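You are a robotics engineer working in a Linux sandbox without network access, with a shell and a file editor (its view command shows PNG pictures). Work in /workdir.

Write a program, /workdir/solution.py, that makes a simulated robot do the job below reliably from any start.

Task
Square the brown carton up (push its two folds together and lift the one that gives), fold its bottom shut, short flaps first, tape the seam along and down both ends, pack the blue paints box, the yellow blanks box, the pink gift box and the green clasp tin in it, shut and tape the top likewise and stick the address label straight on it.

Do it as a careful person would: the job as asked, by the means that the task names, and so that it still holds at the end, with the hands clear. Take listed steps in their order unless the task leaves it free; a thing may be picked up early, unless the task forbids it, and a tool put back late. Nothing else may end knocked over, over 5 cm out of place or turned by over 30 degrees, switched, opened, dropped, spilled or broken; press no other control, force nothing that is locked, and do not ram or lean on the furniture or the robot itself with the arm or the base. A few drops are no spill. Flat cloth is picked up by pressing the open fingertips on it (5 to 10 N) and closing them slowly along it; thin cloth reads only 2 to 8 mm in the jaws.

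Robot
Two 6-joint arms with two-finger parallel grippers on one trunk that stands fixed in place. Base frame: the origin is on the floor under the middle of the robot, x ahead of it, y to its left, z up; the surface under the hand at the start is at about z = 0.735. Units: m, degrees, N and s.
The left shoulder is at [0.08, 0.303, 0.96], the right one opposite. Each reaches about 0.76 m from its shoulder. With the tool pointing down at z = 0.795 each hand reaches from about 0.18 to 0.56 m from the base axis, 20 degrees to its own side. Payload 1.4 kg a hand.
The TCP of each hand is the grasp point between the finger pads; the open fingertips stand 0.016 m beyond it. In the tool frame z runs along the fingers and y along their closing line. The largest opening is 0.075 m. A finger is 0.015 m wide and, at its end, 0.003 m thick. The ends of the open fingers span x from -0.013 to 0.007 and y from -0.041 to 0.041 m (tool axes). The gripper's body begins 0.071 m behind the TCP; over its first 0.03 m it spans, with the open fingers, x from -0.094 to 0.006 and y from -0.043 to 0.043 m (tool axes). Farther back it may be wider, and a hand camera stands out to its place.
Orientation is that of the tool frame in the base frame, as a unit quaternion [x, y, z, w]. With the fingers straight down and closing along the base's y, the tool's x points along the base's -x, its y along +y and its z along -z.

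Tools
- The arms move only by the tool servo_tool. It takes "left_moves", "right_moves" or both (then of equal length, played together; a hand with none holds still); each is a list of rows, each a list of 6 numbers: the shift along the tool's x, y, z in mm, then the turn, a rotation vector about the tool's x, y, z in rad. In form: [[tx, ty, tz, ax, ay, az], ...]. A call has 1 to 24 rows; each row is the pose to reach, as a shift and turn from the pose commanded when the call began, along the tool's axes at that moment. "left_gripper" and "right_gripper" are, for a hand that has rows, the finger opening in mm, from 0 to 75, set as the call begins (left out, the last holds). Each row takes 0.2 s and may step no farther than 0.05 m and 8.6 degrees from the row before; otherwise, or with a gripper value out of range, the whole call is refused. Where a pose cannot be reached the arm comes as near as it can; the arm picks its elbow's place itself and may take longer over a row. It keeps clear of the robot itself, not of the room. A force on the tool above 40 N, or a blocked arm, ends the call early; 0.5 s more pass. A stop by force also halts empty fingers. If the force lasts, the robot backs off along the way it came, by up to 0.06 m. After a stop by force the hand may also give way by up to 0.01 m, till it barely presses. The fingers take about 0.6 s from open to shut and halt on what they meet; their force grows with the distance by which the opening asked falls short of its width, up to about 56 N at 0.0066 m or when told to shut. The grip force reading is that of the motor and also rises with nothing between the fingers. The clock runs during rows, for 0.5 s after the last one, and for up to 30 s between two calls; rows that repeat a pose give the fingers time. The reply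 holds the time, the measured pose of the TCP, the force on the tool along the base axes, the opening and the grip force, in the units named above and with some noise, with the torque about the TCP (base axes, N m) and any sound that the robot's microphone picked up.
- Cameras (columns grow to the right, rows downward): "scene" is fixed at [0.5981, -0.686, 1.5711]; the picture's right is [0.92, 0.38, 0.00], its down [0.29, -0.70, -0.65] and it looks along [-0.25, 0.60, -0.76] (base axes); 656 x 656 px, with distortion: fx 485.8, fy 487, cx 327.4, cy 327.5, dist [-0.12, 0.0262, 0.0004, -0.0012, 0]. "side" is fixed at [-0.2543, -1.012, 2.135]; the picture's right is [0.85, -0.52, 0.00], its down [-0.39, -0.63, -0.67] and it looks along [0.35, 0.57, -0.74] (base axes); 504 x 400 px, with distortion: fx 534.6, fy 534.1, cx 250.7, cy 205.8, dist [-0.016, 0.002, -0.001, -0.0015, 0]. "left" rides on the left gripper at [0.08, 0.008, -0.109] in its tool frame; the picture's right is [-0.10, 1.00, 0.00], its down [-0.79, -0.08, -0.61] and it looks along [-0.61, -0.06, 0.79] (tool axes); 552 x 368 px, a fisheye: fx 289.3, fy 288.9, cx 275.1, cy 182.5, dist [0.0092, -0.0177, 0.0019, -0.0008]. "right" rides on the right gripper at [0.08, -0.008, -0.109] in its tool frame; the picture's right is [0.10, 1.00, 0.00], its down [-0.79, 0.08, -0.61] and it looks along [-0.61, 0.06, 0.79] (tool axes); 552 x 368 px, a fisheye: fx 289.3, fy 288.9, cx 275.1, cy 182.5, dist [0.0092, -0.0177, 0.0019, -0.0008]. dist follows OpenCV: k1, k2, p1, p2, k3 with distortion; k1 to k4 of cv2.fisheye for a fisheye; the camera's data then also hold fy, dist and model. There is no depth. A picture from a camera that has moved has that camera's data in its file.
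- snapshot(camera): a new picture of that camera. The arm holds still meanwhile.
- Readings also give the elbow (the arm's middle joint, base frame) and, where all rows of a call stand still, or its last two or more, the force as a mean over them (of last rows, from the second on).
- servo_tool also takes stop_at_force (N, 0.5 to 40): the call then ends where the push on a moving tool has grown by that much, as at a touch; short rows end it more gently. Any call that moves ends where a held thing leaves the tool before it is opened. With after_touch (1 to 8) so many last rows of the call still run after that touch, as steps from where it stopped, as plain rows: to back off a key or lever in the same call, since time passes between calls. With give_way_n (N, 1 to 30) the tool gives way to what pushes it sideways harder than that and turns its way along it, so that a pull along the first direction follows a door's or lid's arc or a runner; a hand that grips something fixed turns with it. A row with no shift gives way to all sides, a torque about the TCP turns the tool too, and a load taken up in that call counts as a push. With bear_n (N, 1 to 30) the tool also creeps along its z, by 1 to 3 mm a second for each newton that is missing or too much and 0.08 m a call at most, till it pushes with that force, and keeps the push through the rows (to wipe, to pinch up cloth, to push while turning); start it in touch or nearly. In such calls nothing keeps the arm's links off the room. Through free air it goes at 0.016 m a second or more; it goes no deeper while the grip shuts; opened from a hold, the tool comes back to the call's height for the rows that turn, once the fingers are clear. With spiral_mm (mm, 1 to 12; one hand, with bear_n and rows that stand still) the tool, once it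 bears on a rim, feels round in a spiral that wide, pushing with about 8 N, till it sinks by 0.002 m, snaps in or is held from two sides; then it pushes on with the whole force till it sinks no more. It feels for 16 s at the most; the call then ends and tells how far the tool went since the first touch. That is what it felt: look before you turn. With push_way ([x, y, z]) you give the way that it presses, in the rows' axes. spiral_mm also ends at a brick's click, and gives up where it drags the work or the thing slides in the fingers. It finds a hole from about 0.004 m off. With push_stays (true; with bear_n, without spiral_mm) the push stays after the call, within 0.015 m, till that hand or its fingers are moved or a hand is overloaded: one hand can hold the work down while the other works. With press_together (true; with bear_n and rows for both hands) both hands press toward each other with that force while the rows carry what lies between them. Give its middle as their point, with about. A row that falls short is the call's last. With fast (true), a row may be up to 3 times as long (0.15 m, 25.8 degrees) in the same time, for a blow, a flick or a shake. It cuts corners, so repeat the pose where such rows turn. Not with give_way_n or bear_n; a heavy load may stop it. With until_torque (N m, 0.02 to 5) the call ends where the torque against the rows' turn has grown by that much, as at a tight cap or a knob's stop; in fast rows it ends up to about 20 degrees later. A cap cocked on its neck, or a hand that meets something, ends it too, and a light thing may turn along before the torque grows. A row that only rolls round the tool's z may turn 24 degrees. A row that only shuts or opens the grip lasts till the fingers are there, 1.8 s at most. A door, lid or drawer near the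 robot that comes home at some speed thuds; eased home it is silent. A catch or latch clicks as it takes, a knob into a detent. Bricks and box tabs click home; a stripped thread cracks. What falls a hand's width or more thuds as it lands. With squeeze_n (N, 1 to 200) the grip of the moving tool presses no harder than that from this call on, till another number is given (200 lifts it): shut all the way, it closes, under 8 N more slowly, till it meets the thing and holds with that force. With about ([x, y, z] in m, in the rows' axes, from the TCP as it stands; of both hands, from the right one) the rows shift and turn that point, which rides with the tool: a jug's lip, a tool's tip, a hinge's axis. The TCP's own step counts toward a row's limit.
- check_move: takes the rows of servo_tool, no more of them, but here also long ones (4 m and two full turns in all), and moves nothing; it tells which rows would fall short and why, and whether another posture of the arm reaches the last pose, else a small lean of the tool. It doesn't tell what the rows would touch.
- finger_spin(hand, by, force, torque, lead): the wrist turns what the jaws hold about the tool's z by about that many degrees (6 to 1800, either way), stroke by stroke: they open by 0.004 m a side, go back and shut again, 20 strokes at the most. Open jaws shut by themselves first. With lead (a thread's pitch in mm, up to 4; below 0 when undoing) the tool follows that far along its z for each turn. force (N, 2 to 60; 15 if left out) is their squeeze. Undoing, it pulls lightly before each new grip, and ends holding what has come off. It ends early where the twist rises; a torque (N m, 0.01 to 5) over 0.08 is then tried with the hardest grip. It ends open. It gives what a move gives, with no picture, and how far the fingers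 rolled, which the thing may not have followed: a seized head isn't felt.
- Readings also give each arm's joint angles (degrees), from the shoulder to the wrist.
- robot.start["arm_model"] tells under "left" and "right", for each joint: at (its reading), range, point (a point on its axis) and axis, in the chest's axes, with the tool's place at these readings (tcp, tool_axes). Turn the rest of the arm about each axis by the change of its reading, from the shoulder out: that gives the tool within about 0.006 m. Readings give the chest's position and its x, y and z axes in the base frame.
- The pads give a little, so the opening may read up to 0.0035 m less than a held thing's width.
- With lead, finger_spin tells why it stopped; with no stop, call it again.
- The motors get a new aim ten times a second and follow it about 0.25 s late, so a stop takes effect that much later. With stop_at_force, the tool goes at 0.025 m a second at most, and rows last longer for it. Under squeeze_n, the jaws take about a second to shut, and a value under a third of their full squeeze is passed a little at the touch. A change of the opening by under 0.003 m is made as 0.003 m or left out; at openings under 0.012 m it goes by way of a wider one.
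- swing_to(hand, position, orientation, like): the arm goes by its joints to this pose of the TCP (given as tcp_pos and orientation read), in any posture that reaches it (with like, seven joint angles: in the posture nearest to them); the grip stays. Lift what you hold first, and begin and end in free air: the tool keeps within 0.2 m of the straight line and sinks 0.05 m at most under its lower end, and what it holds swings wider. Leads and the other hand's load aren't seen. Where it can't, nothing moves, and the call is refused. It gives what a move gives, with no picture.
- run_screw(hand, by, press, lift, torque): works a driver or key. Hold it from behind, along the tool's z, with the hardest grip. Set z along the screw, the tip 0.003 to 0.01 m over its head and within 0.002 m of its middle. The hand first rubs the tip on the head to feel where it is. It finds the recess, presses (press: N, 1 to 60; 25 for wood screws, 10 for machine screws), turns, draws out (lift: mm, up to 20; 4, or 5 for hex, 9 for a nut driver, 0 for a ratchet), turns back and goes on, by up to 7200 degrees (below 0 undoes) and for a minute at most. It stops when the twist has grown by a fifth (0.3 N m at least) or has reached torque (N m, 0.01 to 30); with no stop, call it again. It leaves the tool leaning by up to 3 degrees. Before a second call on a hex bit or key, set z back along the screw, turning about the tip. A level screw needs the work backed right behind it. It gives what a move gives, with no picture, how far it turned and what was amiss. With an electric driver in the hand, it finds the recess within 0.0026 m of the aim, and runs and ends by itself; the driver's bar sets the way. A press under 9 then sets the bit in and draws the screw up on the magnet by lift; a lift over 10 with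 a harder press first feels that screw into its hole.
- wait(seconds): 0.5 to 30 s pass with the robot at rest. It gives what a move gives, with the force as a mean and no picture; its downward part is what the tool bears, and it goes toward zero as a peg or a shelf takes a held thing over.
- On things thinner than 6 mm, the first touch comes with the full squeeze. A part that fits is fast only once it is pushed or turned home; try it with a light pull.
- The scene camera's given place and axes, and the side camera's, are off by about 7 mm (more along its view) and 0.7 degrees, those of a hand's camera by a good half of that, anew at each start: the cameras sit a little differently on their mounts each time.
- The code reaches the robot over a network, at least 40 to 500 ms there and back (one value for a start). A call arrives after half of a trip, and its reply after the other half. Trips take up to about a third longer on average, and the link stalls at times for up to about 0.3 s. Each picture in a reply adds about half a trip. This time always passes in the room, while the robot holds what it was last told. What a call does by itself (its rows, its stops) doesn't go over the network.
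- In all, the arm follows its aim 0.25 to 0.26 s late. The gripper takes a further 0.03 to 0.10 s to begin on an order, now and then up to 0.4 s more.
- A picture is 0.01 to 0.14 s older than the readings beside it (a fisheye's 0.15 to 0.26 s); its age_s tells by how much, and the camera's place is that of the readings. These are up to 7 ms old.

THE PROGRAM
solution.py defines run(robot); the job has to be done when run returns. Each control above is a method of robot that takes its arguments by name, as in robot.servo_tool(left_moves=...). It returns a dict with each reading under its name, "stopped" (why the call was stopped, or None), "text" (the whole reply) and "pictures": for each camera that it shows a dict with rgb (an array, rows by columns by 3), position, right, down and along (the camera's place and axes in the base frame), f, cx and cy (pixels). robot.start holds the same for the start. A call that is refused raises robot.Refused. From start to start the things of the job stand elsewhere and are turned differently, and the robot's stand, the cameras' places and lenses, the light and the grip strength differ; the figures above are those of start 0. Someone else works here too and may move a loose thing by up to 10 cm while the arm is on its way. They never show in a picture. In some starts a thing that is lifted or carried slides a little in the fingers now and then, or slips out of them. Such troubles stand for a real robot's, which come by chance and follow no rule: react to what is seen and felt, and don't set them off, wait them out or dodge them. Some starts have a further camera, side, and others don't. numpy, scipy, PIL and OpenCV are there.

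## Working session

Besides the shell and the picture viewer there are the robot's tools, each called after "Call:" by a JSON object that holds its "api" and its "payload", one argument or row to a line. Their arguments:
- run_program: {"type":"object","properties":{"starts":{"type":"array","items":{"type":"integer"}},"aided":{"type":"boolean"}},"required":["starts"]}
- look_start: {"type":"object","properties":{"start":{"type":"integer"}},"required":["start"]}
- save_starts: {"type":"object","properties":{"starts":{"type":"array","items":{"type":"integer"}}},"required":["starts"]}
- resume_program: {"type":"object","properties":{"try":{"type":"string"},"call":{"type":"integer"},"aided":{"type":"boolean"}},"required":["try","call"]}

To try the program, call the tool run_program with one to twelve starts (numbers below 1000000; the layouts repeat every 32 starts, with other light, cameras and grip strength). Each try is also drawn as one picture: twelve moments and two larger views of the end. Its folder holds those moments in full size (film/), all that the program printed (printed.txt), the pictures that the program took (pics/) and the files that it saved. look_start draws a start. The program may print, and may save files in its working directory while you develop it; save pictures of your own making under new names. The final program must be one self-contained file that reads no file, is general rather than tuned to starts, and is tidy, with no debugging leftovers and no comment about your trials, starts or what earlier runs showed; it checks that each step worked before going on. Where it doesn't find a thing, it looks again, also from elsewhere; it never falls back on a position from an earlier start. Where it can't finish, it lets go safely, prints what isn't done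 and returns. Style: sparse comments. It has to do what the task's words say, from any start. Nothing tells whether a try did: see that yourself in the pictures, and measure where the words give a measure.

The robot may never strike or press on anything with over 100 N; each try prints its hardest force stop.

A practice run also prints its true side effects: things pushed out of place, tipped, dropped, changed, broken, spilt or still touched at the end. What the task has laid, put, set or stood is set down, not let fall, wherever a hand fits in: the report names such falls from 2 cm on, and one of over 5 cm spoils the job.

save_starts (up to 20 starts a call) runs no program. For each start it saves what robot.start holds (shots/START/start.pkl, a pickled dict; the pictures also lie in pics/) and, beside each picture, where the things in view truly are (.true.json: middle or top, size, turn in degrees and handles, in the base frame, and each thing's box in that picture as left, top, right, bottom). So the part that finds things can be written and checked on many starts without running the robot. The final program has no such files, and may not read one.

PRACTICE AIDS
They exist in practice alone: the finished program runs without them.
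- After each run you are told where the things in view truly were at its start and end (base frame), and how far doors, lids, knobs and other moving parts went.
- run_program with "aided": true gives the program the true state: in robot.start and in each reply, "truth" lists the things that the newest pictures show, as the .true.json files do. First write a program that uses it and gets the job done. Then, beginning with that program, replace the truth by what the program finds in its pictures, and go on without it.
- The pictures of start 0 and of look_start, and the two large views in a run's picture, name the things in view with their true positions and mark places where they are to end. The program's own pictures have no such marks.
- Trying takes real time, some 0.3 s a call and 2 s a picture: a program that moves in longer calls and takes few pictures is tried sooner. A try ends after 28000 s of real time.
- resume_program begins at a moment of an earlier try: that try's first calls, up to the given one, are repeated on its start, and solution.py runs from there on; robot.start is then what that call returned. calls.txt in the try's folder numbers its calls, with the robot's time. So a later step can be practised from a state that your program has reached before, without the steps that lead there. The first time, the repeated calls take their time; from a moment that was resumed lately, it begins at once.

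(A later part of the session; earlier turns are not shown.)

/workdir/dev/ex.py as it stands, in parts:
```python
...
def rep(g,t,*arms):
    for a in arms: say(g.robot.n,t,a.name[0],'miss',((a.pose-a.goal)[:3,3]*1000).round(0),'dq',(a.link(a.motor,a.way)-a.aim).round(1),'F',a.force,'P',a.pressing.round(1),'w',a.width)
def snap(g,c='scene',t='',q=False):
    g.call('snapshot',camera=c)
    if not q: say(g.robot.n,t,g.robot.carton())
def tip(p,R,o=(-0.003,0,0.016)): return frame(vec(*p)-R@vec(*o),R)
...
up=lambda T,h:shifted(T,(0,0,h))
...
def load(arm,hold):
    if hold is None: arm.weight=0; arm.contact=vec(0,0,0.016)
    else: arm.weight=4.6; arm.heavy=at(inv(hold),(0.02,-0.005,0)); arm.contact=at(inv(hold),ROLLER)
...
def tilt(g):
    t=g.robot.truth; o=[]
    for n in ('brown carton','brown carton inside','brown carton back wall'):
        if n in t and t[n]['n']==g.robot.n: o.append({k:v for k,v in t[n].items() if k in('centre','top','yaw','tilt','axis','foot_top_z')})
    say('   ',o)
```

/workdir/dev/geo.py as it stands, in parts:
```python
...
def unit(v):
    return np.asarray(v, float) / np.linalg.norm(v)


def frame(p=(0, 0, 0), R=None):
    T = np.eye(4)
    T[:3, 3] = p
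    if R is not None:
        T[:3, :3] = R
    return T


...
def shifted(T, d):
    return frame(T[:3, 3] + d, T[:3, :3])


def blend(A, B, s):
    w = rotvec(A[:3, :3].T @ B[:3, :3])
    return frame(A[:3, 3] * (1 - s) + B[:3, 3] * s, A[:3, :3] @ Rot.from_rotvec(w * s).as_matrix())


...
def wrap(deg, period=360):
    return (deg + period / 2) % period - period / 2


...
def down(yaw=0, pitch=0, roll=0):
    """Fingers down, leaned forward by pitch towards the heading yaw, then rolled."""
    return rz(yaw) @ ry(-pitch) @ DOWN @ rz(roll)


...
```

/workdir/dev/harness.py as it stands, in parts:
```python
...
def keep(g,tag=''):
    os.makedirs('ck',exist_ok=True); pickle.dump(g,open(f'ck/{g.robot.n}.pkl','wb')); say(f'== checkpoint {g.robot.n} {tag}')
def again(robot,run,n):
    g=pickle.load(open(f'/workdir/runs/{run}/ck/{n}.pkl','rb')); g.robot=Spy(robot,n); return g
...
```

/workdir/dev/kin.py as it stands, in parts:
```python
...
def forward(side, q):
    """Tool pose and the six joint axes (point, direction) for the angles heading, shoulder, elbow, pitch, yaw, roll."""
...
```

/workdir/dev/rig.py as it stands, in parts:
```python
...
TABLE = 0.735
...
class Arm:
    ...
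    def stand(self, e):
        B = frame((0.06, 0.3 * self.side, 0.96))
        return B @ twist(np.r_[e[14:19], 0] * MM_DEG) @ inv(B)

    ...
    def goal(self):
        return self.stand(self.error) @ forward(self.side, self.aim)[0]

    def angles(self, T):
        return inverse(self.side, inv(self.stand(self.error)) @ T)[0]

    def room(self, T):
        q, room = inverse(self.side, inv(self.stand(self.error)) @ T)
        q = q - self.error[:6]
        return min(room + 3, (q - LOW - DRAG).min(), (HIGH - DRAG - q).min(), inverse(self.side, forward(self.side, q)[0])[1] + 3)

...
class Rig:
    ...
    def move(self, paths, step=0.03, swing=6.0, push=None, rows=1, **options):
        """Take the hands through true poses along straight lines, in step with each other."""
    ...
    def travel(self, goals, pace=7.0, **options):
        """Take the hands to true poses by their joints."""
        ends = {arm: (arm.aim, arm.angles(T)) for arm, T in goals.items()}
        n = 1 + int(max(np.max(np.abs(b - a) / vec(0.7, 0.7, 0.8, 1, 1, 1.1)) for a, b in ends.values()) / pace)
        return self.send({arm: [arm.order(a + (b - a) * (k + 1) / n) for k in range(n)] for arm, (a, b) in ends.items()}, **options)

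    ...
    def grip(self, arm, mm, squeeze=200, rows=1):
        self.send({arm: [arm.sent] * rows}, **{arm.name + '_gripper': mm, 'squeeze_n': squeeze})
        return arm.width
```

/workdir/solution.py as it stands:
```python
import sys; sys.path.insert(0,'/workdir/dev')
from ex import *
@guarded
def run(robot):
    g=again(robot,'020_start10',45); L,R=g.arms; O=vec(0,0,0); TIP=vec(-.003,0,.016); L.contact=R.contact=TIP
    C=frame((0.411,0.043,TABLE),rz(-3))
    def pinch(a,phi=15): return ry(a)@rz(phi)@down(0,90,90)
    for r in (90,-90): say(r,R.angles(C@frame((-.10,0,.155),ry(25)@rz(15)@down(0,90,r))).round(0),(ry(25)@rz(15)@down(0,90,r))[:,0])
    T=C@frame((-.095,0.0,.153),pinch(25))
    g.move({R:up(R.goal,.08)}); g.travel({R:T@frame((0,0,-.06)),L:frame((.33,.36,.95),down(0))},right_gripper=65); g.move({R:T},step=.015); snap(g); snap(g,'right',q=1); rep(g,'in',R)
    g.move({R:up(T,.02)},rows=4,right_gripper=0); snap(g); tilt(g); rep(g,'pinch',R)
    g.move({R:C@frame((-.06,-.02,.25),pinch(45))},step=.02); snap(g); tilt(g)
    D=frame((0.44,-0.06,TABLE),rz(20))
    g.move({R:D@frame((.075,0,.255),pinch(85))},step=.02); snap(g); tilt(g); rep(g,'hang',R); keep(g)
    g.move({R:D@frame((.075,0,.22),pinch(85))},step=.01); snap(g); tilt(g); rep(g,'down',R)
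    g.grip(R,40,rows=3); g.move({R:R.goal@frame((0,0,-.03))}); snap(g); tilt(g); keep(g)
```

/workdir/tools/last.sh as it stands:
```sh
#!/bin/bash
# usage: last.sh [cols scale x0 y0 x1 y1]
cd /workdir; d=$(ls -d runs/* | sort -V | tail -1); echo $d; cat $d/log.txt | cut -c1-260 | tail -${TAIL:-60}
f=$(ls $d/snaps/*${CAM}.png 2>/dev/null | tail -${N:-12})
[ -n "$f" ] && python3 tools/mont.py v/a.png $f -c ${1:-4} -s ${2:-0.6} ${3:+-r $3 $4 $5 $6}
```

```bash
cd /workdir; cat runs/020_start10/solution.py; echo ------; cat runs/019_start10/solution.py; echo; cat dev/see0.py; cat tools/mont.py; cat tools/maps.py; cat runs/020_start10/log.txt | tail -30
```

```text
import sys; sys.path.insert(0,'/workdir/dev')
from ex import *
@guarded
def run(robot):
    g=again(robot,'019_start10',27); L,R=g.arms; O=vec(0,0,0)
    C=frame((0.423,-0.02,TABLE),rz(-1)); EDGE=vec(-.003,.007,.016); R.contact=EDGE
    def fold(a): return vec(0,-.035-.15*np.cos(np.radians(a)),.0035+.15*np.sin(np.radians(a)))
    def go(a,left,aim=.185,k=1):
        c=fold(a); tq=k*min(.1+.016*a,.9); d=unit(vec(0,aim,0)-c); t=vec(0,np.sin(np.radians(a)),np.cos(np.radians(a))); F=d*np.clip(tq/.15/max(d@t,.05),0,14)
        T=C@tip(c,rx(np.interp(a,(60,140),(38,15)))@down(0,np.interp(a,(20,90),(0,15))),EDGE)
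        g.move({L:left,R:T},push={R:C[:3,:3]@F,L:vec(0,-F[1]*(left is TL),-2*(left is TL))},step=.015)
    TL=C@tip((0,.185,.004),rx(-38)@down(0),(-.003,-.003,.016))
    for a in (25,45,65,85,100): go(a,TL); rep(g,a,R); snap(g) if a in (45,100) else 0
    keep(g)
    go(110,TL,aim=.12); TL2=shifted(TL,(0,.10,.12)); go(112,TL2,aim=.09); rep(g,112,R); snap(g)
    for a in (125,140): go(a,TL2,aim=.11); rep(g,a,R); snap(g)
    keep(g)
    go(120,TL2,aim=.1,k=.4); go(95,TL2,aim=.03,k=0); g.move({R:shifted(R.goal,(0,-.04,.03))}); snap(g); keep(g)
------
import sys; sys.path.insert(0,'/workdir/dev')
from ex import *
@guarded
def run(robot):
    g=fresh(robot); L,R=g.arms; O=vec(0,0,0)
    G=frame((0.446,-0.252,0.764),rz(2)); P=frame((0.55,-0.40,0.764),rz(-82))
    take_gun(g,G,GN); g.move({R:up(P@GN,.07)}); lay_gun(g,P,GN); snap(g); tr(g,'red tape gun')
    C=cpose(g)@frame((0,-.075,0)); D=frame((0.42,-0.03,TABLE))
    H={L:tip((0,.13,.009),rx(-15)@down(0)),R:tip((0,-.13,.0125),rx(15)@down(0))}
    g.travel({a:up(C@T,.06) for a,T in H.items()},left_gripper=0,right_gripper=0)
    g.move({a:C@T for a,T in H.items()},step=.015); g.move({a:C@T for a,T in H.items()},push={L:vec(0,0,-4),R:vec(0,0,-4)},rows=2)
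    k=unit(D[:3,3]-C[:3,3])*1.5
    g.move({a:D@T for a,T in H.items()},push={L:vec(0,0,-4)+k,R:vec(0,0,-4)+k},step=.015); rep(g,'drag',L,R)
    g.move({a:up(D@T,.04) for a,T in H.items()},push={L:O,R:O},step=.02); snap(g); keep(g)
    C=cpose(g)@frame((0,-.075,0))
    def ends(gap,zr=0,zl=0): return {L:C@tip((0,.185+gap,.004+zl),rx(-38)@down(0),(-.003,-.003,.016)),R:C@tip((0,-.185-gap,.0087+zr),rx(38)@down(0),(-.003,.007,.016))}
    g.move(ends(.015,.03,.03),right_gripper=8); g.move(ends(.015),step=.01); rep(g,'down',L,R)
    f=lambda F,z:{L:C[:3,:3]@vec(0,-F,-2),R:C[:3,:3]@vec(0,F,z)}
    g.move(ends(.015),push=f(0,-2),rows=2); g.move(ends(0),push=f(5,-2),step=.005); rep(g,'touch',L,R); snap(g,'right'); keep(g)
    for F,z in ((14,0),(18,.012),(22,.02),(26,.025)):
        g.move(ends(0,z),push=f(F,0.5),rows=3); rep(g,F,L,R); snap(g)
        if g.robot.truth['brown carton back wall']['now']<170: break
    keep(g)

from geo import *
from scipy.optimize import least_squares, minimize
TABLE=0.735
def sample(img,uv):
    m=np.asarray(uv,np.float32).reshape(-1,1,2)
    out=np.concatenate([cv2.remap(img,m[i:i+30000],None,cv2.INTER_LINEAR,borderMode=cv2.BORDER_REPLICATE) for i in range(0,len(m),30000)])
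    return out.reshape(uv.shape[:-1]+img.shape[2:])
def prepare(v):
    c=cv2.GaussianBlur(v.rgb.astype(np.float32),(0,0),0.7)+4
    L=np.log(c); ab=np.dstack([L[...,0]-L[...,1],L[...,1]-L[...,2]]); g=c.mean(2)
    gx,gy=np.meshgrid(np.linspace(.25,.75,40),np.linspace(-.6,.65,80))
    uv=v.pixel(np.dstack([gx,gy,np.full_like(gx,TABLE)]).reshape(-1,3)); uv=uv[inside(v,uv)]
    s,l=sample(ab,uv),sample(g,uv); k=(l>80)&(np.abs(s-0.04).max(1)<0.16)
    s,l=s[k],l[k]; m=np.median(s,0)
    for r in (.08,.05,.04): k=np.abs(s-m).max(1)<r; m=np.median(s[k],0)
    v.ab=(ab-m).astype(np.float32); v.grey=g/np.median(l[k])
    t=v.ab@vec(.2,.31).astype(np.float32)/0.1361; off=np.abs(v.ab@vec(.31,-.2).astype(np.float32))/0.369
    v.card=(np.clip(t,0,1)*np.clip((1.9-t)/0.3,0,1)*np.clip((0.12-off)/0.05,0,1)*np.clip((v.grey-.25)/.15,0,1)).astype(np.float32)
    dark=((v.grey<0.45)&(t<0.6)).astype(np.uint8)
    v.dark=cv2.dilate(cv2.morphologyEx(dark,cv2.MORPH_OPEN,np.ones((7,7))),np.ones((7,7))).astype(np.float32)
    return v
def inside(v,uv,m=3): return (uv[...,0]>m)&(uv[...,0]<v.w-1-m)&(uv[...,1]>m)&(uv[...,1]<v.h-1-m)
def seg(a,b,inward,kind,gap=0.008,trim=0.004):
    a,b=vec(*a),vec(*b); L=np.linalg.norm(b-a); u=(b-a)/L
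    s=np.linspace(trim,L-trim,max(2,int(L/gap)))
    return [(a+u*t,u,vec(*inward),kind) for t in s]
def pack(items): return [np.array(x) for x in zip(*items)]
def search(v,T,P,U,I,kind,reach):
    uv=v.pixel(P,T); t=v.pixel(P+U*1e-3,T)-uv; n=np.c_[t[:,1],-t[:,0]]/np.linalg.norm(t,axis=1,keepdims=True)
    n*=np.where(((v.pixel(P+I*1e-3,T)-uv)*n).sum(1)>0,-1,1)[:,None]
    s=np.arange(-reach-2,reach+2.01,0.5); line=uv[:,None]+n[:,None]*s[None,:,None]
    c,g=sample(v.card,line),sample(v.grey,line)
    step=(c[:,:-8]*.5+c[:,2:-6]*.5-c[:,6:-2]*.5-c[:,8:]*.5)
    cg=c*g; step=0.5*step+0.5*(cg[:,2:-6]-cg[:,6:-2])/np.maximum(cg.max(1,keepdims=True),.4)
    dip=(np.minimum(g[:,:-8],g[:,8:])-g[:,4:-4])/np.maximum(g[:,:-8],.2)
    sc=np.where(kind[:,None]==0,step,dip*np.where(kind==1,2,8)[:,None]); s=s[4:-4]
    k=np.argmax(sc*(1-0.3*(s/reach)**2),1); i=np.arange(len(k)); k1=np.clip(k,1,len(s)-2)
    a,b,d=sc[i,k1-1],sc[i,k1],sc[i,k1+1]; off=np.clip(.5*(a-d)/np.minimum(a-2*b+d,-1e-6),-1,1)*.5
    hit=uv+n*(s[k1]+off)[:,None]
    ok=(k==k1)&(b>0.3)&inside(v,hit)&(sample(v.dark,hit)<0.1)
    return hit,n,ok
def flat_edges():
    z=lambda y:0.0128 if y<0.035 else 0.0128-(y-0.035)/0.15*0.0058
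    P=lambda x,y:(x,y,z(y)); E=[]
    for s in (-1,1):
        E+=seg(P(s*.127,-.182),P(s*.127,.032),(-s,0,0),0)+seg(P(s*.123,.038),P(s*.123,.182),(-s,0,0),0)
        E+=seg(P(s*.051,-.182),P(s*.127,-.182),(0,1,0),0)+seg(P(s*.051,.182),P(s*.123,.182),(0,-1,0),0)
        E+=seg(P(s*.055,.035),P(s*.123,.035),(0,1,0),1,0.004)
        E+=seg(P(s*.051,-.182),P(s*.051,.032),(1,0,0),2)+seg(P(s*.047,.038),P(s*.047,.182),(1,0,0),2)
    E+=seg(P(-.051,-.185),P(.051,-.185),(0,1,0),0)+seg(P(-.047,.185),P(.047,.185),(0,-1,0),0)
    return pack(E)
def coarse(v,C):
    gx,gy=np.meshgrid(np.linspace(-.16,.16,33),np.linspace(-.22,.22,45)); P=np.c_[gx.ravel(),gy.ravel(),np.full(gx.size,.01)]
    w=np.where((np.abs(P[:,0])<.125)&(np.abs(P[:,1])<.185),1.,-1.); P=at(C,P)
    img=(v.card*2-1)*(1-v.dark); x=np.zeros(3)
    for sig in (8,3):
        b=cv2.GaussianBlur(img,(0,0),sig)
        def cost(x):
            uv=v.pixel(P,v.T@twist(np.r_[0,0,0,x])); return -(sample(b,uv)*w*inside(v,uv)).sum()
        x=minimize(cost,x,method='Nelder-Mead',options=dict(initial_simplex=x+np.vstack([np.zeros(3),np.eye(3)*.04]),xatol=1e-3,fatol=.1)).x
    return np.r_[0,0,0,x]
def locate(v,C):
    P,U,I,K=flat_edges(); P=at(C,P); U=U@C[:3,:3].T; I=I@C[:3,:3].T
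    x=coarse(v,C)
    for reach in (14,9,6,4,3,3):
        hit,n,ok=search(v,v.T@twist(x),P,U,I,K,reach)
        if reach>5: ok&=K<2
        f=lambda x:np.r_[((v.pixel(P[ok],v.T@twist(x))-hit[ok])*n[ok]).sum(1),x[:3]/0.03]
        r=least_squares(f,x,loss='soft_l1' if reach>5 else 'cauchy',f_scale=max(.6,reach/6)); x=r.x
    return v.T@twist(x),hit[ok],np.median(np.abs(f(x))),P,r.jac
import sys, cv2, numpy as np
def montage(files, out, cols=4, scale=1.0, crop=None, labels=None):
    ims=[]
    for i,f in enumerate(files):
        im=cv2.imread(f) if isinstance(f,str) else f
        if im is None: continue
        if crop: im=im[crop[1]:crop[3],crop[0]:crop[2]]
        im=cv2.resize(im,None,fx=scale,fy=scale,interpolation=cv2.INTER_CUBIC if scale>1 else cv2.INTER_AREA)
        lab = labels[i] if labels else (f[-28:] if isinstance(f,str) else str(i))
        cv2.putText(im,lab,(3,12),cv2.FONT_HERSHEY_SIMPLEX,0.4,(0,255,255),1)
        ims.append(im)
    h=max(i.shape[0] for i in ims); w=max(i.shape[1] for i in ims)
    rows=(len(ims)+cols-1)//cols
    M=np.zeros((rows*h,cols*w,3),np.uint8)
    for k,im in enumerate(ims):
        r,c=divmod(k,cols); M[r*h:r*h+im.shape[0],c*w:c*w+im.shape[1]]=im
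    cv2.imwrite(out,M)
if __name__=='__main__':
    import argparse
    a=argparse.ArgumentParser(); a.add_argument('out'); a.add_argument('files',nargs='+'); a.add_argument('-c',type=int,default=4); a.add_argument('-s',type=float,default=1.0); a.add_argument('-r',type=int,nargs=4,default=None)
    x=a.parse_args(); montage(x.files,x.out,x.c,x.s,x.r)
import sys; sys.path.insert(0,'/workdir/dev')
from dbg import *
from see0 import *
ims=[]
for s in range(int(sys.argv[1]),int(sys.argv[2])):
    st=start(s); 
    gx,gy=np.meshgrid(np.linspace(.95,.1,213),np.linspace(.75,-.75,376),indexing='ij')
    acc=[]
    for c in ('side','scene'):
        v=View(st['pictures'][c]); uv=v.pixel(np.dstack([gx,gy,np.full_like(gx,TABLE)]))
        acc.append(cv2.remap(v.rgb[:,:,::-1],uv.astype(np.float32),None,cv2.INTER_LINEAR))
    im=acc[1].copy()
    px=lambda p:(int((.75-p[1])*250),int((.95-p[0])*250))
    for n,t in truth(s).items():
        if 'size' in t and 'centre' in t:
            c=vec(*t['centre']); R=rz(t['yaw']); a,b=t['size'][:2]
            if n=='brown carton': c=c+R@vec(0.075,0,0); a,b=.37,.254
            P=[px(c+R@vec(i*a/2,j*b/2,0)) for i,j in ((1,1),(1,-1),(-1,-1),(-1,1))]
            cv2.polylines(im,[np.array(P)],True,(0,255,0),1,cv2.LINE_AA)
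    for x in (.2,.4,.6,.8): cv2.line(im,px((x,.75)),px((x,.72)),(255,255,0)); cv2.line(im,px((x,.01)),px((x,-.01)),(255,255,0))
    text(im,str(s)); ims.append(im)
mont(ims,'v/a.png',4)
28 25 r miss [-1.  5.  8.] dq [-0.  -0.2 -0.4  1.2  2.1  1.3] F [  3.4 -13.4   2.8] P [ 1.  12.9 -4.8] w 0.0076
29 45 r miss [-4. 13. 13.] dq [ 0.8 -0.7 -0.3  0.9  3.5  2. ] F [ 1.9 -8.6  6. ] P [ 1.3  8.7 -5.5] w 0.0079
30  C[0.417, 0.053, 0.737] y-91 t0 btfk=0 bwk=127.2 fbf=0.1 ftf=0 in[0.373, 0.054, 0.814] y-91 lbf=0 ltf=0 lw=52.8 rbf=-0 rtf=-0 rw=52.8
31 65 r miss [-2. 23. 13.] dq [ 1.7 -0.1 -0.4 -1.7  4.6  2.5] F [ 3.4 -3.4  4.6] P [ 0.2  1.6 -3.5] w 0.0081
32 85 r miss [-3. 17.  2.] dq [ 1.2  0.8  0.1 -2.4  3.2  1.7] F [-0.9 -2.2 -0.4] P [-0.2  1.2 -2. ] w 0.0079
33 100 r miss [-9. 10. -2.] dq [ 1.   0.7 -0.2  0.5  1.9  1.6] F [-4.3 -4.8  1.7] P [ 1.1  2.4 -2.2] w 0.0079
34  C[0.41, 0.033, 0.742] y-94 t2 bbfk=0 btfk=-0.1 bwk=65.7 fbf=0.1 ftf=0 in[0.364, 0.033, 0.818] y-94 lbf=0 ltf=5.4 lw=114.3 rbf=-0 rtf=-0 rw=114.3
== checkpoint 34 
36 112 r miss [-12.   2. -15.] dq [0.9 1.8 0.2 1.2 0.4 2. ] F [-3.2 -2.8  1.5] P [ 0.6  0.6 -2.2] w 0.0081
37  C[0.403, 0.019, 0.737] y-95 t0 bbfk=0 btfk=-0.9 bwk=51.4 in[0.358, 0.023, 0.813] y-95 lbf=-0 ltf=1.1 lw=128.6 rbf=-0 rtf=-0 rw=128.6
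38 125 r miss [ -8.  -0. -10.] dq [ 0.6  1.2 -0.2  1.4  0.   1.4] F [-3.4 -4.2  2.3] P [ 0.9  1.6 -3.4] w 0.0079
39  C[0.404, 0.033, 0.737] y-95 t0 bbfk=0 btfk=-0.9 bwk=45 ftf=0.1 in[0.36, 0.037, 0.813] y-95 lbf=-0 ltf=1.1 lw=135 rbf=-0 rtf=-0 rw=135
40 140 r miss [ 0.  3. 14.] dq [-0.2 -0.9 -1.3  1.8  0.8  1.5] F [-4.1 -5.9 10.6] P [  2.    4.4 -10.9] w 0.0079
41  C[0.413, 0.065, 0.737] y-94 t0 bbfk=0 btfk=-0.9 bwk=45 ftf=0.1 in[0.368, 0.068, 0.813] y-94 lbf=-0 ltf=1.1 lw=135 rbf=-0 rtf=-0 rw=135
== checkpoint 41 
45  C[0.411, 0.043, 0.737] y-93 t0 bbfk=0 btfk=-0.9 bwk=91.2 in[0.367, 0.046, 0.813] y-93 lbf=-0 ltf=1.1 lw=88.8 rbf=-0 rtf=-0 rw=88.9
== checkpoint 45 
real time 38
```

View /workdir/start0/pics/000_scene.png

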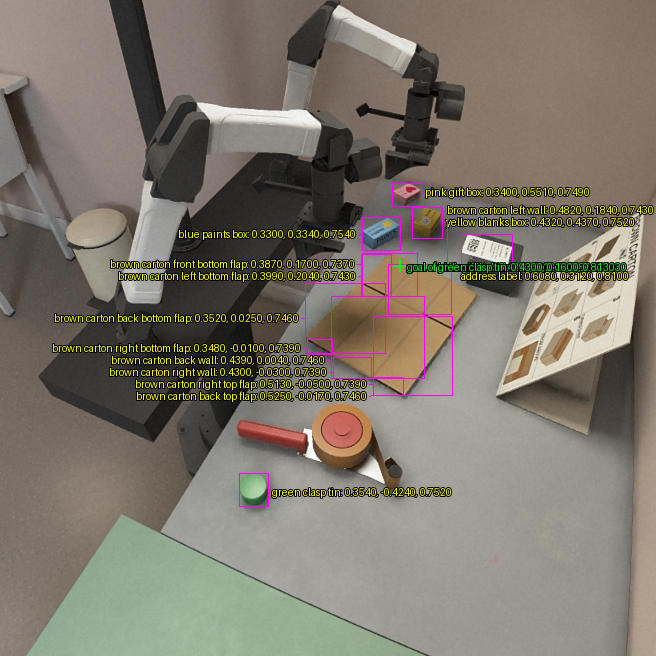

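```bash
cd /workdir; cat > dev/plan.py <<'E'
"""offline helpers: hand point model, carton panels, clearance, drawing"""
from ex import *
def hand_points(w=0.0):
    P=[]
    for s in (-1,1):
        for t in np.linspace(0,1,14):
            z=.016-t*.087; x0=-.013-t*.081; x1=.007
            for x in np.linspace(x0,x1,2+int((x1-x0)/.008)):
                P+=[(x,s*(w/2),z),(x,s*min(w/2+.003+t*.025,max(.043,w/2+.003)),z)]
    for x in np.linspace(-.094,.006,9):
        for y in np.linspace(-.05,.05,9):
            for z in (-.071,-.086,-.101): P.append((x,y,z))
    for z in np.linspace(-.1,-.2,9):
        for a in np.radians(np.arange(0,360,30)): P.append((-.044+.036*np.cos(a),.036*np.sin(a),z))
    for t in np.linspace(0,1,8): P.append((t*.08,0,-.135+t*.026))
    for d in np.array([(i,j,k) for i in (-1,1) for j in (-1,1) for k in (-1,1)])*.014: P.append(vec(.085,0,-.115)+d)
    return np.array(P)
def arm_points(arm,T,w=0.0):
    q=arm.angles(T); _,J,A=forward(arm.side,q); out=[at(T,hand_points(w))]
    for a,b,r in ((J[2],J[3],.03),(J[3],J[4],.035)):
        u=unit(b-a); n=A[1]; m=np.cross(u,n)
        for t in np.linspace(0,1,10):
            out.append([a+(b-a)*t+r*(np.cos(k)*n+np.sin(k)*m) for k in np.arange(8)*np.pi/4])
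    return np.vstack(out)
def boxdist(P,T,half):
    d=np.abs(at(inv(T),P))-half
    return np.linalg.norm(np.maximum(d,0),axis=1)+np.minimum(d.max(1),0)
def panels(B,up=(0,0,0,0),low=(0,0,0,0)):
    """B: centre of the box, x long, z up. flap angles inward for +x,-x,+y,-y"""
    o={}
    for k,(yaw,r,wd,h) in enumerate(((0,.11,.15,.047),(180,.11,.15,.047),(90,.075,.22,.051),(-90,.075,.22,.051))):
        W=B@frame((0,0,0),rz(yaw))@frame((r,0,0)); n='+x -x +y -y'.split()[k]
        o['wall'+n]=(W,vec(.00175,wd/2,h))
        o['up'+n]=(W@frame((0,0,h),ry(-up[k]))@frame((0,0,.038)),vec(.00175,wd/2-.003,.038))
        o['low'+n]=(W@frame((0,0,-h),ry(low[k]))@frame((0,0,-.038)),vec(.00175,wd/2-.003,.038))
    return o
def near(P,o,lim=.02):
    d={k:boxdist(P,*v).min() for k,v in o.items()}; d['table']=P[:,2].min()-TABLE
    return {k:int(round(v*1000)) for k,v in d.items() if v<lim}
def ck(run,n): return pickle.load(open(f'/workdir/runs/{run}/ck/{n}.pkl','rb'))
E
cat > /tmp/t.py <<'E'
import sys; sys.path.insert(0,'/workdir/dev')
from plan import *
g=ck('020_start10',45); L,R=g.arms
for cx in (.41,.46,.5):
  C=frame((cx,0.043,TABLE),rz(-3))
  for r in (90,-90):
    for a in (15,25,35):
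      for phi in (0,15,30):
        T=C@frame((-.10,0,.155),ry(a)@rz(phi)@down(0,90,r)); print(cx,r,a,phi,R.angles(T).round(0),round(R.room(T)),round(R.room(T@frame((0,0,-.05)))),T[:3,0].round(1)) if R.room(T)>-3 and cx<.42 or phi==15 and r<0 else 0
E
python3 /tmp/t.py
```

```text
0.41 90 15 15 [ 73.  25. 147. -53. -57. 120.] -1 -11 [-0.2  1.   0.1]
0.41 90 15 30 [ 66.  30. 155. -77. -36. 109.] 5 6 [-0.4  0.9  0.1]
0.41 90 25 30 [ 64.  20. 153. -57. -31. 119.] 0 -3 [-0.4  0.9  0.2]
0.41 -90 15 0 [ 80.  40. 104.  12. -72. -25.] 12 10 [-0.1 -1.  -0. ]
0.41 -90 15 15 [ 79.  33. 126. -33. -62. -53.] 22 16 [ 0.2 -1.  -0.1]
0.41 -90 15 30 [ 77.  30. 139. -59. -47. -66.] 23 27 [ 0.4 -0.9 -0.1]
0.41 -90 25 0 [ 78.  38. 100.  25. -62. -19.] 22 20 [-0.1 -1.  -0. ]
0.41 -90 25 15 [ 78.  27. 122. -12. -54. -41.] 30 25 [ 0.2 -1.  -0.1]
0.41 -90 25 30 [ 76.  22. 137. -39. -41. -54.] 36 30 [ 0.4 -0.9 -0.2]
0.41 -90 35 0 [ 76.  36.  96.  34. -52. -18.] 32 31 [-0.1 -1.  -0. ]
0.41 -90 35 15 [ 75.  24. 117.   3. -45. -34.] 39 36 [ 0.2 -1.  -0.1]
0.41 -90 35 30 [ 73.  17. 133. -23. -34. -46.] 39 35 [ 0.4 -0.9 -0.3]
0.46 -90 15 15 [ 72.  35. 124. -40. -56. -61.] 28 22 [ 0.2 -1.  -0.1]
0.46 -90 25 15 [ 70.  30. 120. -19. -49. -49.] 35 30 [ 0.2 -1.  -0.1]
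0.46 -90 35 15 [ 68.  27. 115.  -2. -41. -42.] 43 40 [ 0.2 -1.  -0.1]
0.5 -90 15 15 [ 67.  38. 121. -43. -51. -65.] 33 27 [ 0.2 -1.  -0.1]
0.5 -90 25 15 [ 65.  32. 117. -22. -45. -54.] 39 35 [ 0.2 -1.  -0.1]
0.5 -90 35 15 [ 63.  30. 111.  -5. -37. -47.] 47 44 [ 0.2 -1.  -0.1]
```

```bash
cd /workdir; cat >> dev/plan.py <<'E'
def sweep(arm,Ts,o,w=0.0,joint=False,lim=.02):
    """print worst room and clearance along a list of poses"""
    for i,(A,B) in enumerate(zip(Ts,Ts[1:])):
        if joint:
            qa,qb=arm.angles(A),arm.angles(B); S=[arm.stand(arm.error)@forward(arm.side,qa+(qb-qa)*s)[0] for s in np.linspace(0,1,15)]
        else: S=[blend(A,B,s) for s in np.linspace(0,1,12)]
        worst={}
        for T in S:
            for k,v in near(arm_points(arm,T,w),o,lim).items(): worst[k]=min(worst.get(k,99),v)
        print(arm.name[0],i,'room',round(min(arm.room(T) for T in S)),'q',arm.angles(B).round(0),worst)
E
cat > /tmp/t.py <<'E'
import sys; sys.path.insert(0,'/workdir/dev')
from plan import *
g=ck('020_start10',45); L,R=g.arms
C=frame((0.411,0.043,TABLE),rz(-3)); B=C@frame((0,0,.077),ry(-90)@rz(90)); o=panels(B)
def pinch(a,phi=15): return ry(a)@rz(phi)@down(0,90,-90)
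T=C@frame((-.095,0.02,.153),pinch(25))
print(R.goal[:3,3],L.goal[:3,3])
W=C@frame((-.17,-.10,.2),pinch(60,20))
sweep(R,[R.goal,shifted(R.goal,(-.06,-.03,.05)),W,T@frame((0,0,-.06))],o,.065,joint=True)
sweep(R,[T@frame((0,0,-.06)),T],o,.065)
D=frame((0.44,-0.06,TABLE),rz(20))
sweep(R,[T,C@frame((-.06,-.02,.25),pinch(45)),D@frame((.075,0.02,.255),pinch(85)),D@frame((.075,0.02,.22),pinch(85))],{})
E
python3 /tmp/t.py
```

```text
[ 0.415 -0.095  0.928] [0.423 0.277 0.87 ]
r 0 room 42 q [ 19.  -0. 112.  44.  20.  29.] {}
r 1 room 42 q [ 73.  -9. 130.  31. -21. -25.] {}
r 2 room 25 q [ 85.  24. 117.   4. -59. -31.] {'up-y': 19}
r 0 room 25 q [ 77.  31. 116. -10. -54. -42.] {'up-y': 16}
r 0 room 30 q [ 65.  13. 102.  29. -31. -38.] {}
r 1 room -36 q [ 34.  61.  14.  98.  14. -75.] {}
r 2 room -36 q [ 34.  64.  14.  94.  14. -75.] {}
```

```bash
cd /workdir; cat > /tmp/t.py <<'E'
import sys; sys.path.insert(0,'/workdir/dev')
from plan import *
g=ck('020_start10',45); L,R=g.arms
C=frame((0.411,0.043,TABLE),rz(-3))
def pinch(a,phi=15): return ry(a)@rz(phi)@down(0,90,-90)
T=C@frame((-.095,0.02,.153),pinch(25))
for phi in (15,):
  D=frame((0.46,-0.05,TABLE),rz(-145))
  P=[T,C@frame((-.07,-.0,.22),pinch(40,phi)),frame((.38,-.05,1.0),rz(-25)@pinch(65,phi)),frame((.39,-.10,1.02),rz(-80)@pinch(90,phi)),D@frame((.075,0.02,.26),pinch(100,phi)),D@frame((.075,0.02,.22),pinch(95,phi))]
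  sweep(R,P,{})
E
python3 /tmp/t.py
```

```text
r 0 room 30 q [ 69.  18. 106.  19. -38. -37.] {}
r 1 room 31 q [ 50.  16.  86.  56. -18. -22.] {}
r 2 room 12 q [33. 21. 72. 75. -5. 22.] {}
r 3 room 12 q [ 30.  17.  83.  70. -13.  85.] {}
r 4 room 17 q [ 30.  21.  86.  68. -13.  85.] {}
```

```bash
cd /workdir; cat > solution.py <<'E'
import sys; sys.path.insert(0,'/workdir/dev')
from ex import *
@guarded
def run(robot):
    g=again(robot,'020_start10',45); L,R=g.arms; O=vec(0,0,0); TIP=vec(-.003,0,.016); L.contact=R.contact=TIP
    C=frame((0.411,0.043,TABLE),rz(-3))
    def pinch(a,phi=15): return ry(a)@rz(phi)@down(0,90,-90)
    T=C@frame((-.095,0.02,.153),pinch(25))
    g.move({R:shifted(R.goal,(-.06,-.03,.05)),L:frame((.33,.40,.95),down(0))})
    g.travel({R:C@frame((-.17,-.10,.2),pinch(60,20))},right_gripper=65); g.travel({R:T@frame((0,0,-.06))}); g.move({R:T},step=.015); snap(g); snap(g,'right',q=1); rep(g,'in',R)
    g.move({R:up(T,.02)},rows=4,right_gripper=0); snap(g); tilt(g); rep(g,'pinch',R); keep(g)
    D=frame((0.46,-0.05,TABLE),rz(-145))
    for P in (C@frame((-.07,-.0,.22),pinch(40)),frame((.38,-.05,1.0),rz(-25)@pinch(65)),frame((.39,-.10,1.02),rz(-80)@pinch(90)),D@frame((.075,0.02,.26),pinch(100))):
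        g.move({R:P},step=.02); snap(g); tilt(g)
    rep(g,'hang',R); keep(g)
    g.move({R:D@frame((.075,0.02,.22),pinch(95))},step=.01); snap(g); tilt(g); rep(g,'down',R)
    g.grip(R,40,rows=3); g.move({R:R.goal@frame((0,0,-.06))}); snap(g); tilt(g); keep(g)
E
```

```text
(no output)
```

Call:
{"api": "resume_program", "payload": {
  "try": "020_start10",
  "call": 45,
  "aided": true
}}

```text
start 10: the program ran to its end; ended at 88 s after 21 calls; force stops 0; side effects: none; picture: runs/023_start10/film.png
truly, at the start (base frame, m): brown carton middle [0.423, 0.124, 0.737], turned -90.0 degrees; blue paints box middle [0.332, 0.482, 0.754], turned -51.0 degrees; brown carton inside top [0.378, 0.124, 0.813], turned -90.0 degrees; yellow blanks box middle [0.291, 0.311, 0.752], turned 64.0 degrees; pink gift box middle [0.424, 0.381, 0.749], turned 3.0 degrees; green clasp tin middle [0.391, -0.422, 0.752], turned -113.0 degrees; address label middle [0.558, 0.384, 0.81], turned -90.0 degrees; brown carton back bottom flap middle [0.334, -0.026, 0.746], turned to 0.0 degrees (shut 90.0, open 0.0); brown carton back wall middle [0.423, -0.026, 0.746], turned to 178.0 degrees (shut 90.0, open 0.0); brown carton right wall middle [0.423, -0.061, 0.739], turned to 2.0 degrees (shut 90.0, open 0.0); brown carton front bottom flap middle [0.334, 0.124, 0.737], turned to 0.0 degrees (shut 90.0, open 0.0); brown carton left bottom flap middle [0.338, 0.159, 0.743], turned to 0.0 degrees (shut 90.0, open 0.0); brown carton back top flap middle [0.512, -0.026, 0.746], turned to 0.0 degrees (shut 90.0, open 0.0); brown carton left wall middle [0.423, 0.159, 0.743], turned to 2.0 degrees (shut 90.0, open 0.0); red tape gun middle [0.446, -0.252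, 0.764], turned 2.0 degrees; brown carton front top flap middle [0.512, 0.124, 0.737], turned to 0.0 degrees (shut 90.0, open 0.0)
truly, at the end (base frame, m): brown carton middle [0.548, -0.038, 0.861], turned 122.0 degrees; blue paints box middle [0.332, 0.482, 0.754], turned -51.0 degrees; brown carton inside top [0.483, -0.079, 0.906], turned 122.0 degrees; yellow blanks box middle [0.291, 0.311, 0.752], turned 64.0 degrees; pink gift box middle [0.424, 0.381, 0.749], turned 3.0 degrees; green clasp tin middle [0.391, -0.422, 0.752], turned -113.0 degrees; address label middle [0.558, 0.384, 0.81], turned -90.0 degrees; brown carton back bottom flap middle [0.398, -0.087, 0.95], turned to -6.1 degrees (shut 90.0, open 0.0); brown carton back wall middle [0.401, -0.085, 0.861], turned to 105.0 degrees (shut 90.0, open 0.0); brown carton right bottom flap middle [0.415, 0.033, 0.946], turned to -0.0 degrees (shut 90.0, open 0.0); brown carton left bottom flap middle [0.534, -0.156, 0.946], turned to -0.0 degrees (shut 90.0, open 0.0); brown carton front bottom flap middle [0.547, -0.038, 0.95], turned to 0.6 degrees (shut 90.0, open 0.0); brown carton right wall middle [0.415, 0.033, 0.861], turned to 75.0 degrees (shut 90.0, open 0.0); brown carton left wall middle [0.534, -0.156, 0.861], turned to 75.0 degrees (shut 90.0, open 0.0); brown carton back top flap middle [0.401, -0.086, 0.773], turned to -0.9 degrees (shut 90.0, open 0.0); brown carton right top flap middle [0.415, 0.033, 0.777], turned to -0.0 degrees (shut 90.0, open 0.0)
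truly, parts that move: brown carton back bottom flap turns from 90 (shut) to 0 (open) degrees: 0 at the start, -17.6 to 0 on the way, -6.1 at the end; brown carton back wall turns from 90 (shut) to 0 (open) degrees: 178 at the start, 91.2 to 178 on the way, 105 at the end; brown carton right wall turns from 90 (shut) to 0 (open) degrees: 2 at the start, 2 to 88.9 on the way, 75 at the end; brown carton front bottom flap turns from 90 (shut) to 0 (open) degrees: 0 at the start, 0 to 0.7 on the way, 0.6 at the end; brown carton left bottom flap turns from 90 (shut) to 0 (open) degrees: 0 at the start, 0 to 0 on the way, -0 at the end; brown carton back top flap turns from 90 (shut) to 0 (open) degrees: 0 at the start, -0.9 to 0 on the way, -0.9 at the end; brown carton left wall turns from 90 (shut) to 0 (open) degrees: 2 at the start, 2 to 88.8 on the way, 75 at the end; brown carton front top flap turns from 90 (shut) to 0 (open) degrees: 0 at the start, 0 to 0.1 on the way, 0.1 at the end
```

```bash
cd /workdir; CAM=scene tools/last.sh 4 0.8 170 90 560 480
```

```text
runs/023_start10
50  C[0.411, 0.043, 0.737] y-93 t0 bbfk=0 btfk=-0.9 bwk=91.5 fbf=0.7 ftf=0.1 lbf=-0 ltf=1.1 lw=88.5 rbf=-0 rtf=-0 rw=88.5
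51 in r miss [ 2.  1. -3.] dq [-0.2  0.6 -0.4  0.1  0.4 -1.1] F [-1.4 -4.3  0.9] P [-1.1 -0.6  0.7] w 0.0648
53  C[0.397, 0.045, 0.745] y-93 t5 bbfk=-17.6 btfk=-0.9 bwk=95.7 fbf=0.6 ftf=0.1 lbf=-0 ltf=1.1 lw=84.3 rbf=-0 rtf=-0 rw=84.3
    [{'centre': [0.397, 0.045, 0.745], 'yaw': -93.0, 'tilt': 5, 'foot_top_z': [0.735, 0.754]}, {'centre': [0.41, 0.035, 0.898], 'axis': [-1.0, 0.05, 0.08]}]
53 pinch r miss [ 5.  4. 10.] dq [-0.3 -0.2 -0.7 -1.3 -0.6 -2.9] F [ 1.4  0.2 -2.2] P [-1.7 -0.8 -1.5] w 0.0027
== checkpoint 53 
55  C[0.367, 0.054, 0.78] y-95 t23 bbfk=-16.1 btfk=-0.9 bwk=107.6 fbf=0.6 in[0.356, 0.055, 0.868] y-95 lbf=-0 ltf=1.1 lw=72.4 rbf=-0 rtf=-0 rw=72.4
    [{'centre': [0.367, 0.054, 0.78], 'yaw': -95.0, 'tilt': 23, 'foot_top_z': [0.758, 0.801]}, {'top': [0.356, 0.055, 0.868], 'yaw': -95.0}, {'centre': [0.42, 0.003, 0.915], 'axis': [-0.92, 0.08, 0.39]}]
57  C[0.323, 0.014, 0.842] y-118 t59 bbfk=-7.7 btfk=-0.9 bwk=114.3 fbf=0.6 in[0.36, -0.006, 0.92] y-118 lbf=-0 ltf=1.1 lw=65.7 rbf=-0 rtf=-0 rw=65.7
    [{'centre': [0.323, 0.014, 0.842], 'yaw': -118.0, 'tilt': 59, 'foot_top_z': [0.798, 0.887]}, {'top': [0.36, -0.006, 0.92], 'yaw': -118.0}, {'centre': [0.4, -0.097, 0.915], 'axis': [-0.46, 0.24, 0.86]}]
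59  C[0.363, 0.038, 0.905] y-172 t83 bbfk=-7.6 btfk=-0.9 bwk=105.1 fbf=0.6 in[0.376, -0.032, 0.959] y-172 lbf=-0 ltf=-0.1 lw=74.9 rbf=-0 rtf=-0 rw=74.9
    [{'centre': [0.363, 0.038, 0.905], 'yaw': -172.0, 'tilt': 83, 'foot_top_z': [0.848, 0.962]}, {'top': [0.376, -0.032, 0.959], 'yaw': -172.0}, {'centre': [0.346, -0.114, 0.926], 'axis': [0.04, 0.14, 0.99]}]
61  C[0.549, -0.032, 0.899] y123 t92 bbfk=-7.8 btfk=-0.9 bwk=105 fbf=0.6 in[0.484, -0.075, 0.941] y123 lbf=-0 ltf=-0.1 lw=75 rbf=-0 rw=75
    [{'centre': [0.549, -0.032, 0.899], 'yaw': 123.0, 'tilt': 92, 'foot_top_z': [0.848, 0.95]}, {'top': [0.484, -0.075, 0.941], 'yaw': 123.0}, {'centre': [0.404, -0.081, 0.894], 'axis': [-0.03, -0.01, 1.0]}]
61 hang r miss [-0. -1. -4.] dq [ 0.2  0.6 -0.   0.2 -0.6 -0.1] F [5.9 4.1 1.4] P [-0.1 -0.4  1.2] w 0.0025
== checkpoint 61 
63  C[0.547, -0.038, 0.862] y122 t90 bbfk=-6.1 btfk=-0.9 bwk=105 fbf=0.6 in[0.483, -0.079, 0.907] y122 lbf=-0 ltf=-0.1 lw=75 rbf=-0 rw=75
    [{'centre': [0.547, -0.038, 0.862], 'yaw': 122.0, 'tilt': 90, 'foot_top_z': [0.811, 0.913]}, {'top': [0.483, -0.079, 0.907], 'yaw': 122.0}, {'centre': [0.401, -0.085, 0.862], 'axis': [0.0, 0.01, 1.0]}]
63 down r miss [ 1. -2.  4.] dq [-0.1 -0.6 -0.1  0.4 -0.4  1.4] F [-1.1 -2.6  6.9] P [ 0.3  0.5 -1.7] w 0.0025
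66  C[0.548, -0.038, 0.861] y122 t90 bbfk=-6.1 btfk=-0.9 bwk=105 fbf=0.6 in[0.483, -0.079, 0.906] y122 lbf=-0 ltf=-0.1 lw=75 rbf=-0 rtf=-0 rw=75
    [{'centre': [0.548, -0.038, 0.861], 'yaw': 122.0, 'tilt': 90, 'foot_top_z': [0.811, 0.912]}, {'top': [0.483, -0.079, 0.906], 'yaw': 122.0}, {'centre': [0.401, -0.085, 0.861], 'axis': [0.0, 0.0, 1.0]}]
== checkpoint 66 
real time 42
```

View /workdir/v/a.png

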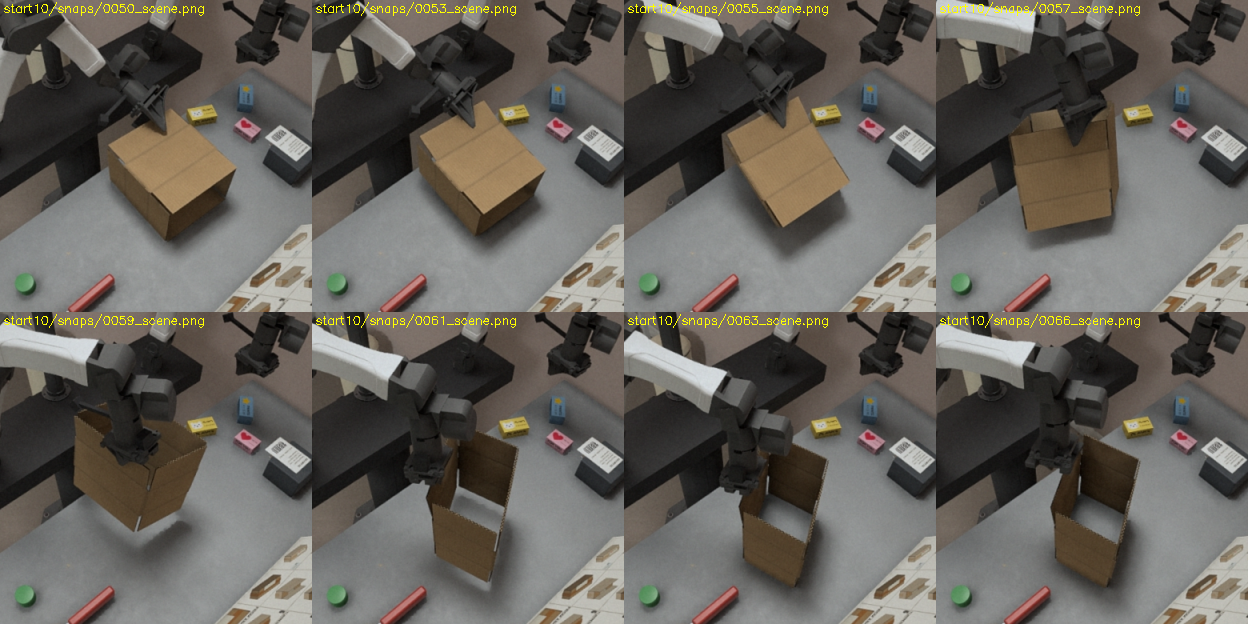

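```bash
cd /workdir; cat >> dev/ex.py <<'E'
def box_at(x,y,s,z=0.127): return frame((x,y,TABLE+z),rz(s))
def hinge(B,k):
    yaw,r,h={'+x':(0,.11,.047),'-x':(180,.11,.047),'+y':(90,.075,.051),'-y':(-90,.075,.051)}[k]
    return B@frame((0,0,0),rz(yaw))@frame((r,0,h))
def on_flap(H,a,r,side,lean,fwd,back,gap=.004):
    """closed fingertips on a flap at angle a; back=+-1: hinge y direction that the camera looks from"""
    d=vec(-np.sin(np.radians(a)),0,np.cos(np.radians(a))); n=vec(d[2],0,-d[0])
    R=ry(lean)@down(-90*back,fwd)
    return H@tip(r*d+gap*n+vec(0,side*back,0),R)
def tbox(g):
    t=g.robot.truth; a,b=t['brown carton'],t['brown carton back wall']
    c=(vec(*a['centre'])+vec(*b['centre']))/2; return frame(c,rz(wrap(a['yaw']-90,180)+90))
E
cat > /tmp/t.py <<'E'
import sys; sys.path.insert(0,'/workdir/dev')
from plan import *
from scipy.spatial import cKDTree
g=ck('023_start10',66); L,R=g.arms
for x,y,s in ((.44,-.02,112),(.48,-.02,112),(.52,-.02,112),(.48,-.05,125)):
  B=box_at(x,y,s); print(x,y,s)
  for a,r,lean in ((-15,.06,25),(0,.06,25),(45,.06,25),(90,.055,25),(135,.05,22)):
    o=panels(B,(a,a,0,0)); out=[]; PP=[]
    for arm,k,back in ((L,'+x',1),(R,'-x',-1)):
        best=None
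        for f in range(0,50,5):
          for side in (-.04,-.02,0,.02,.04):
            T=on_flap(hinge(B,k),a,r,side,lean,f,back); P=arm_points(arm,T); n=near(P,{kk:v for kk,v in o.items() if kk!='up'+k},.05)
            sc=min(arm.room(T),8)*2+min(min(n.values(),default=50),16)-f*.05
            if best is None or sc>best[0]: best=(sc,f,side,round(arm.room(T)),{k:v for k,v in n.items() if v<16},P)
        out.append(best[1:5]); PP.append(best[5])
    print('  ',a,out,round(cKDTree(PP[0]).query(PP[1])[0].min()*1000))
E
python3 /tmp/t.py
```

```text
0.44 -0.02 112
   -15 [(0, -0.04, 23, {}), (10, 0.04, 11, {})] 247
   0 [(0, -0.02, 25, {}), (10, 0.02, 9, {})] 213
   45 [(0, 0.02, 31, {}), (5, 0.04, 10, {})] 124
   90 [(0, 0.04, 41, {}), (0, 0.04, 12, {})] 93
   135 [(0, 0.04, 45, {'wall+x': 6}), (0, 0.04, 19, {'wall-x': 6})] 116
0.48 -0.02 112
   -15 [(0, -0.04, 18, {}), (15, 0.02, 9, {})] 247
   0 [(0, -0.02, 20, {}), (15, 0.02, 10, {})] 214
   45 [(0, 0.02, 26, {}), (15, 0, 14, {})] 122
   90 [(0, 0.04, 37, {}), (5, 0.04, 13, {})] 93
   135 [(0, 0.04, 41, {'wall+x': 6}), (0, 0.04, 9, {'wall-x': 6})] 116
0.52 -0.02 112
   -15 [(0, -0.04, 10, {}), (20, 0.04, 15, {})] 252
   0 [(0, -0.02, 12, {}), (20, 0.02, 8, {})] 216
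   45 [(0, 0.02, 19, {}), (20, 0.02, 21, {})] 123
   90 [(0, 0.04, 31, {}), (15, 0.02, 20, {})] 91
   135 [(0, 0.04, 35, {'wall+x': 6}), (10, 0.02, 11, {'wall-x': 5})] 115
0.48 -0.05 125
   -15 [(0, -0.04, 30, {}), (25, 0.02, 8, {})] 251
   0 [(0, -0.02, 30, {}), (25, 0.02, 11, {})] 217
   45 [(0, 0.02, 33, {}), (20, 0.02, 12, {})] 123
   90 [(0, 0.04, 41, {}), (15, 0, 8, {})] 91
   135 [(0, 0.04, 45, {'wall+x': 6}), (10, 0.02, 10, {'wall-x': 5})] 115
```

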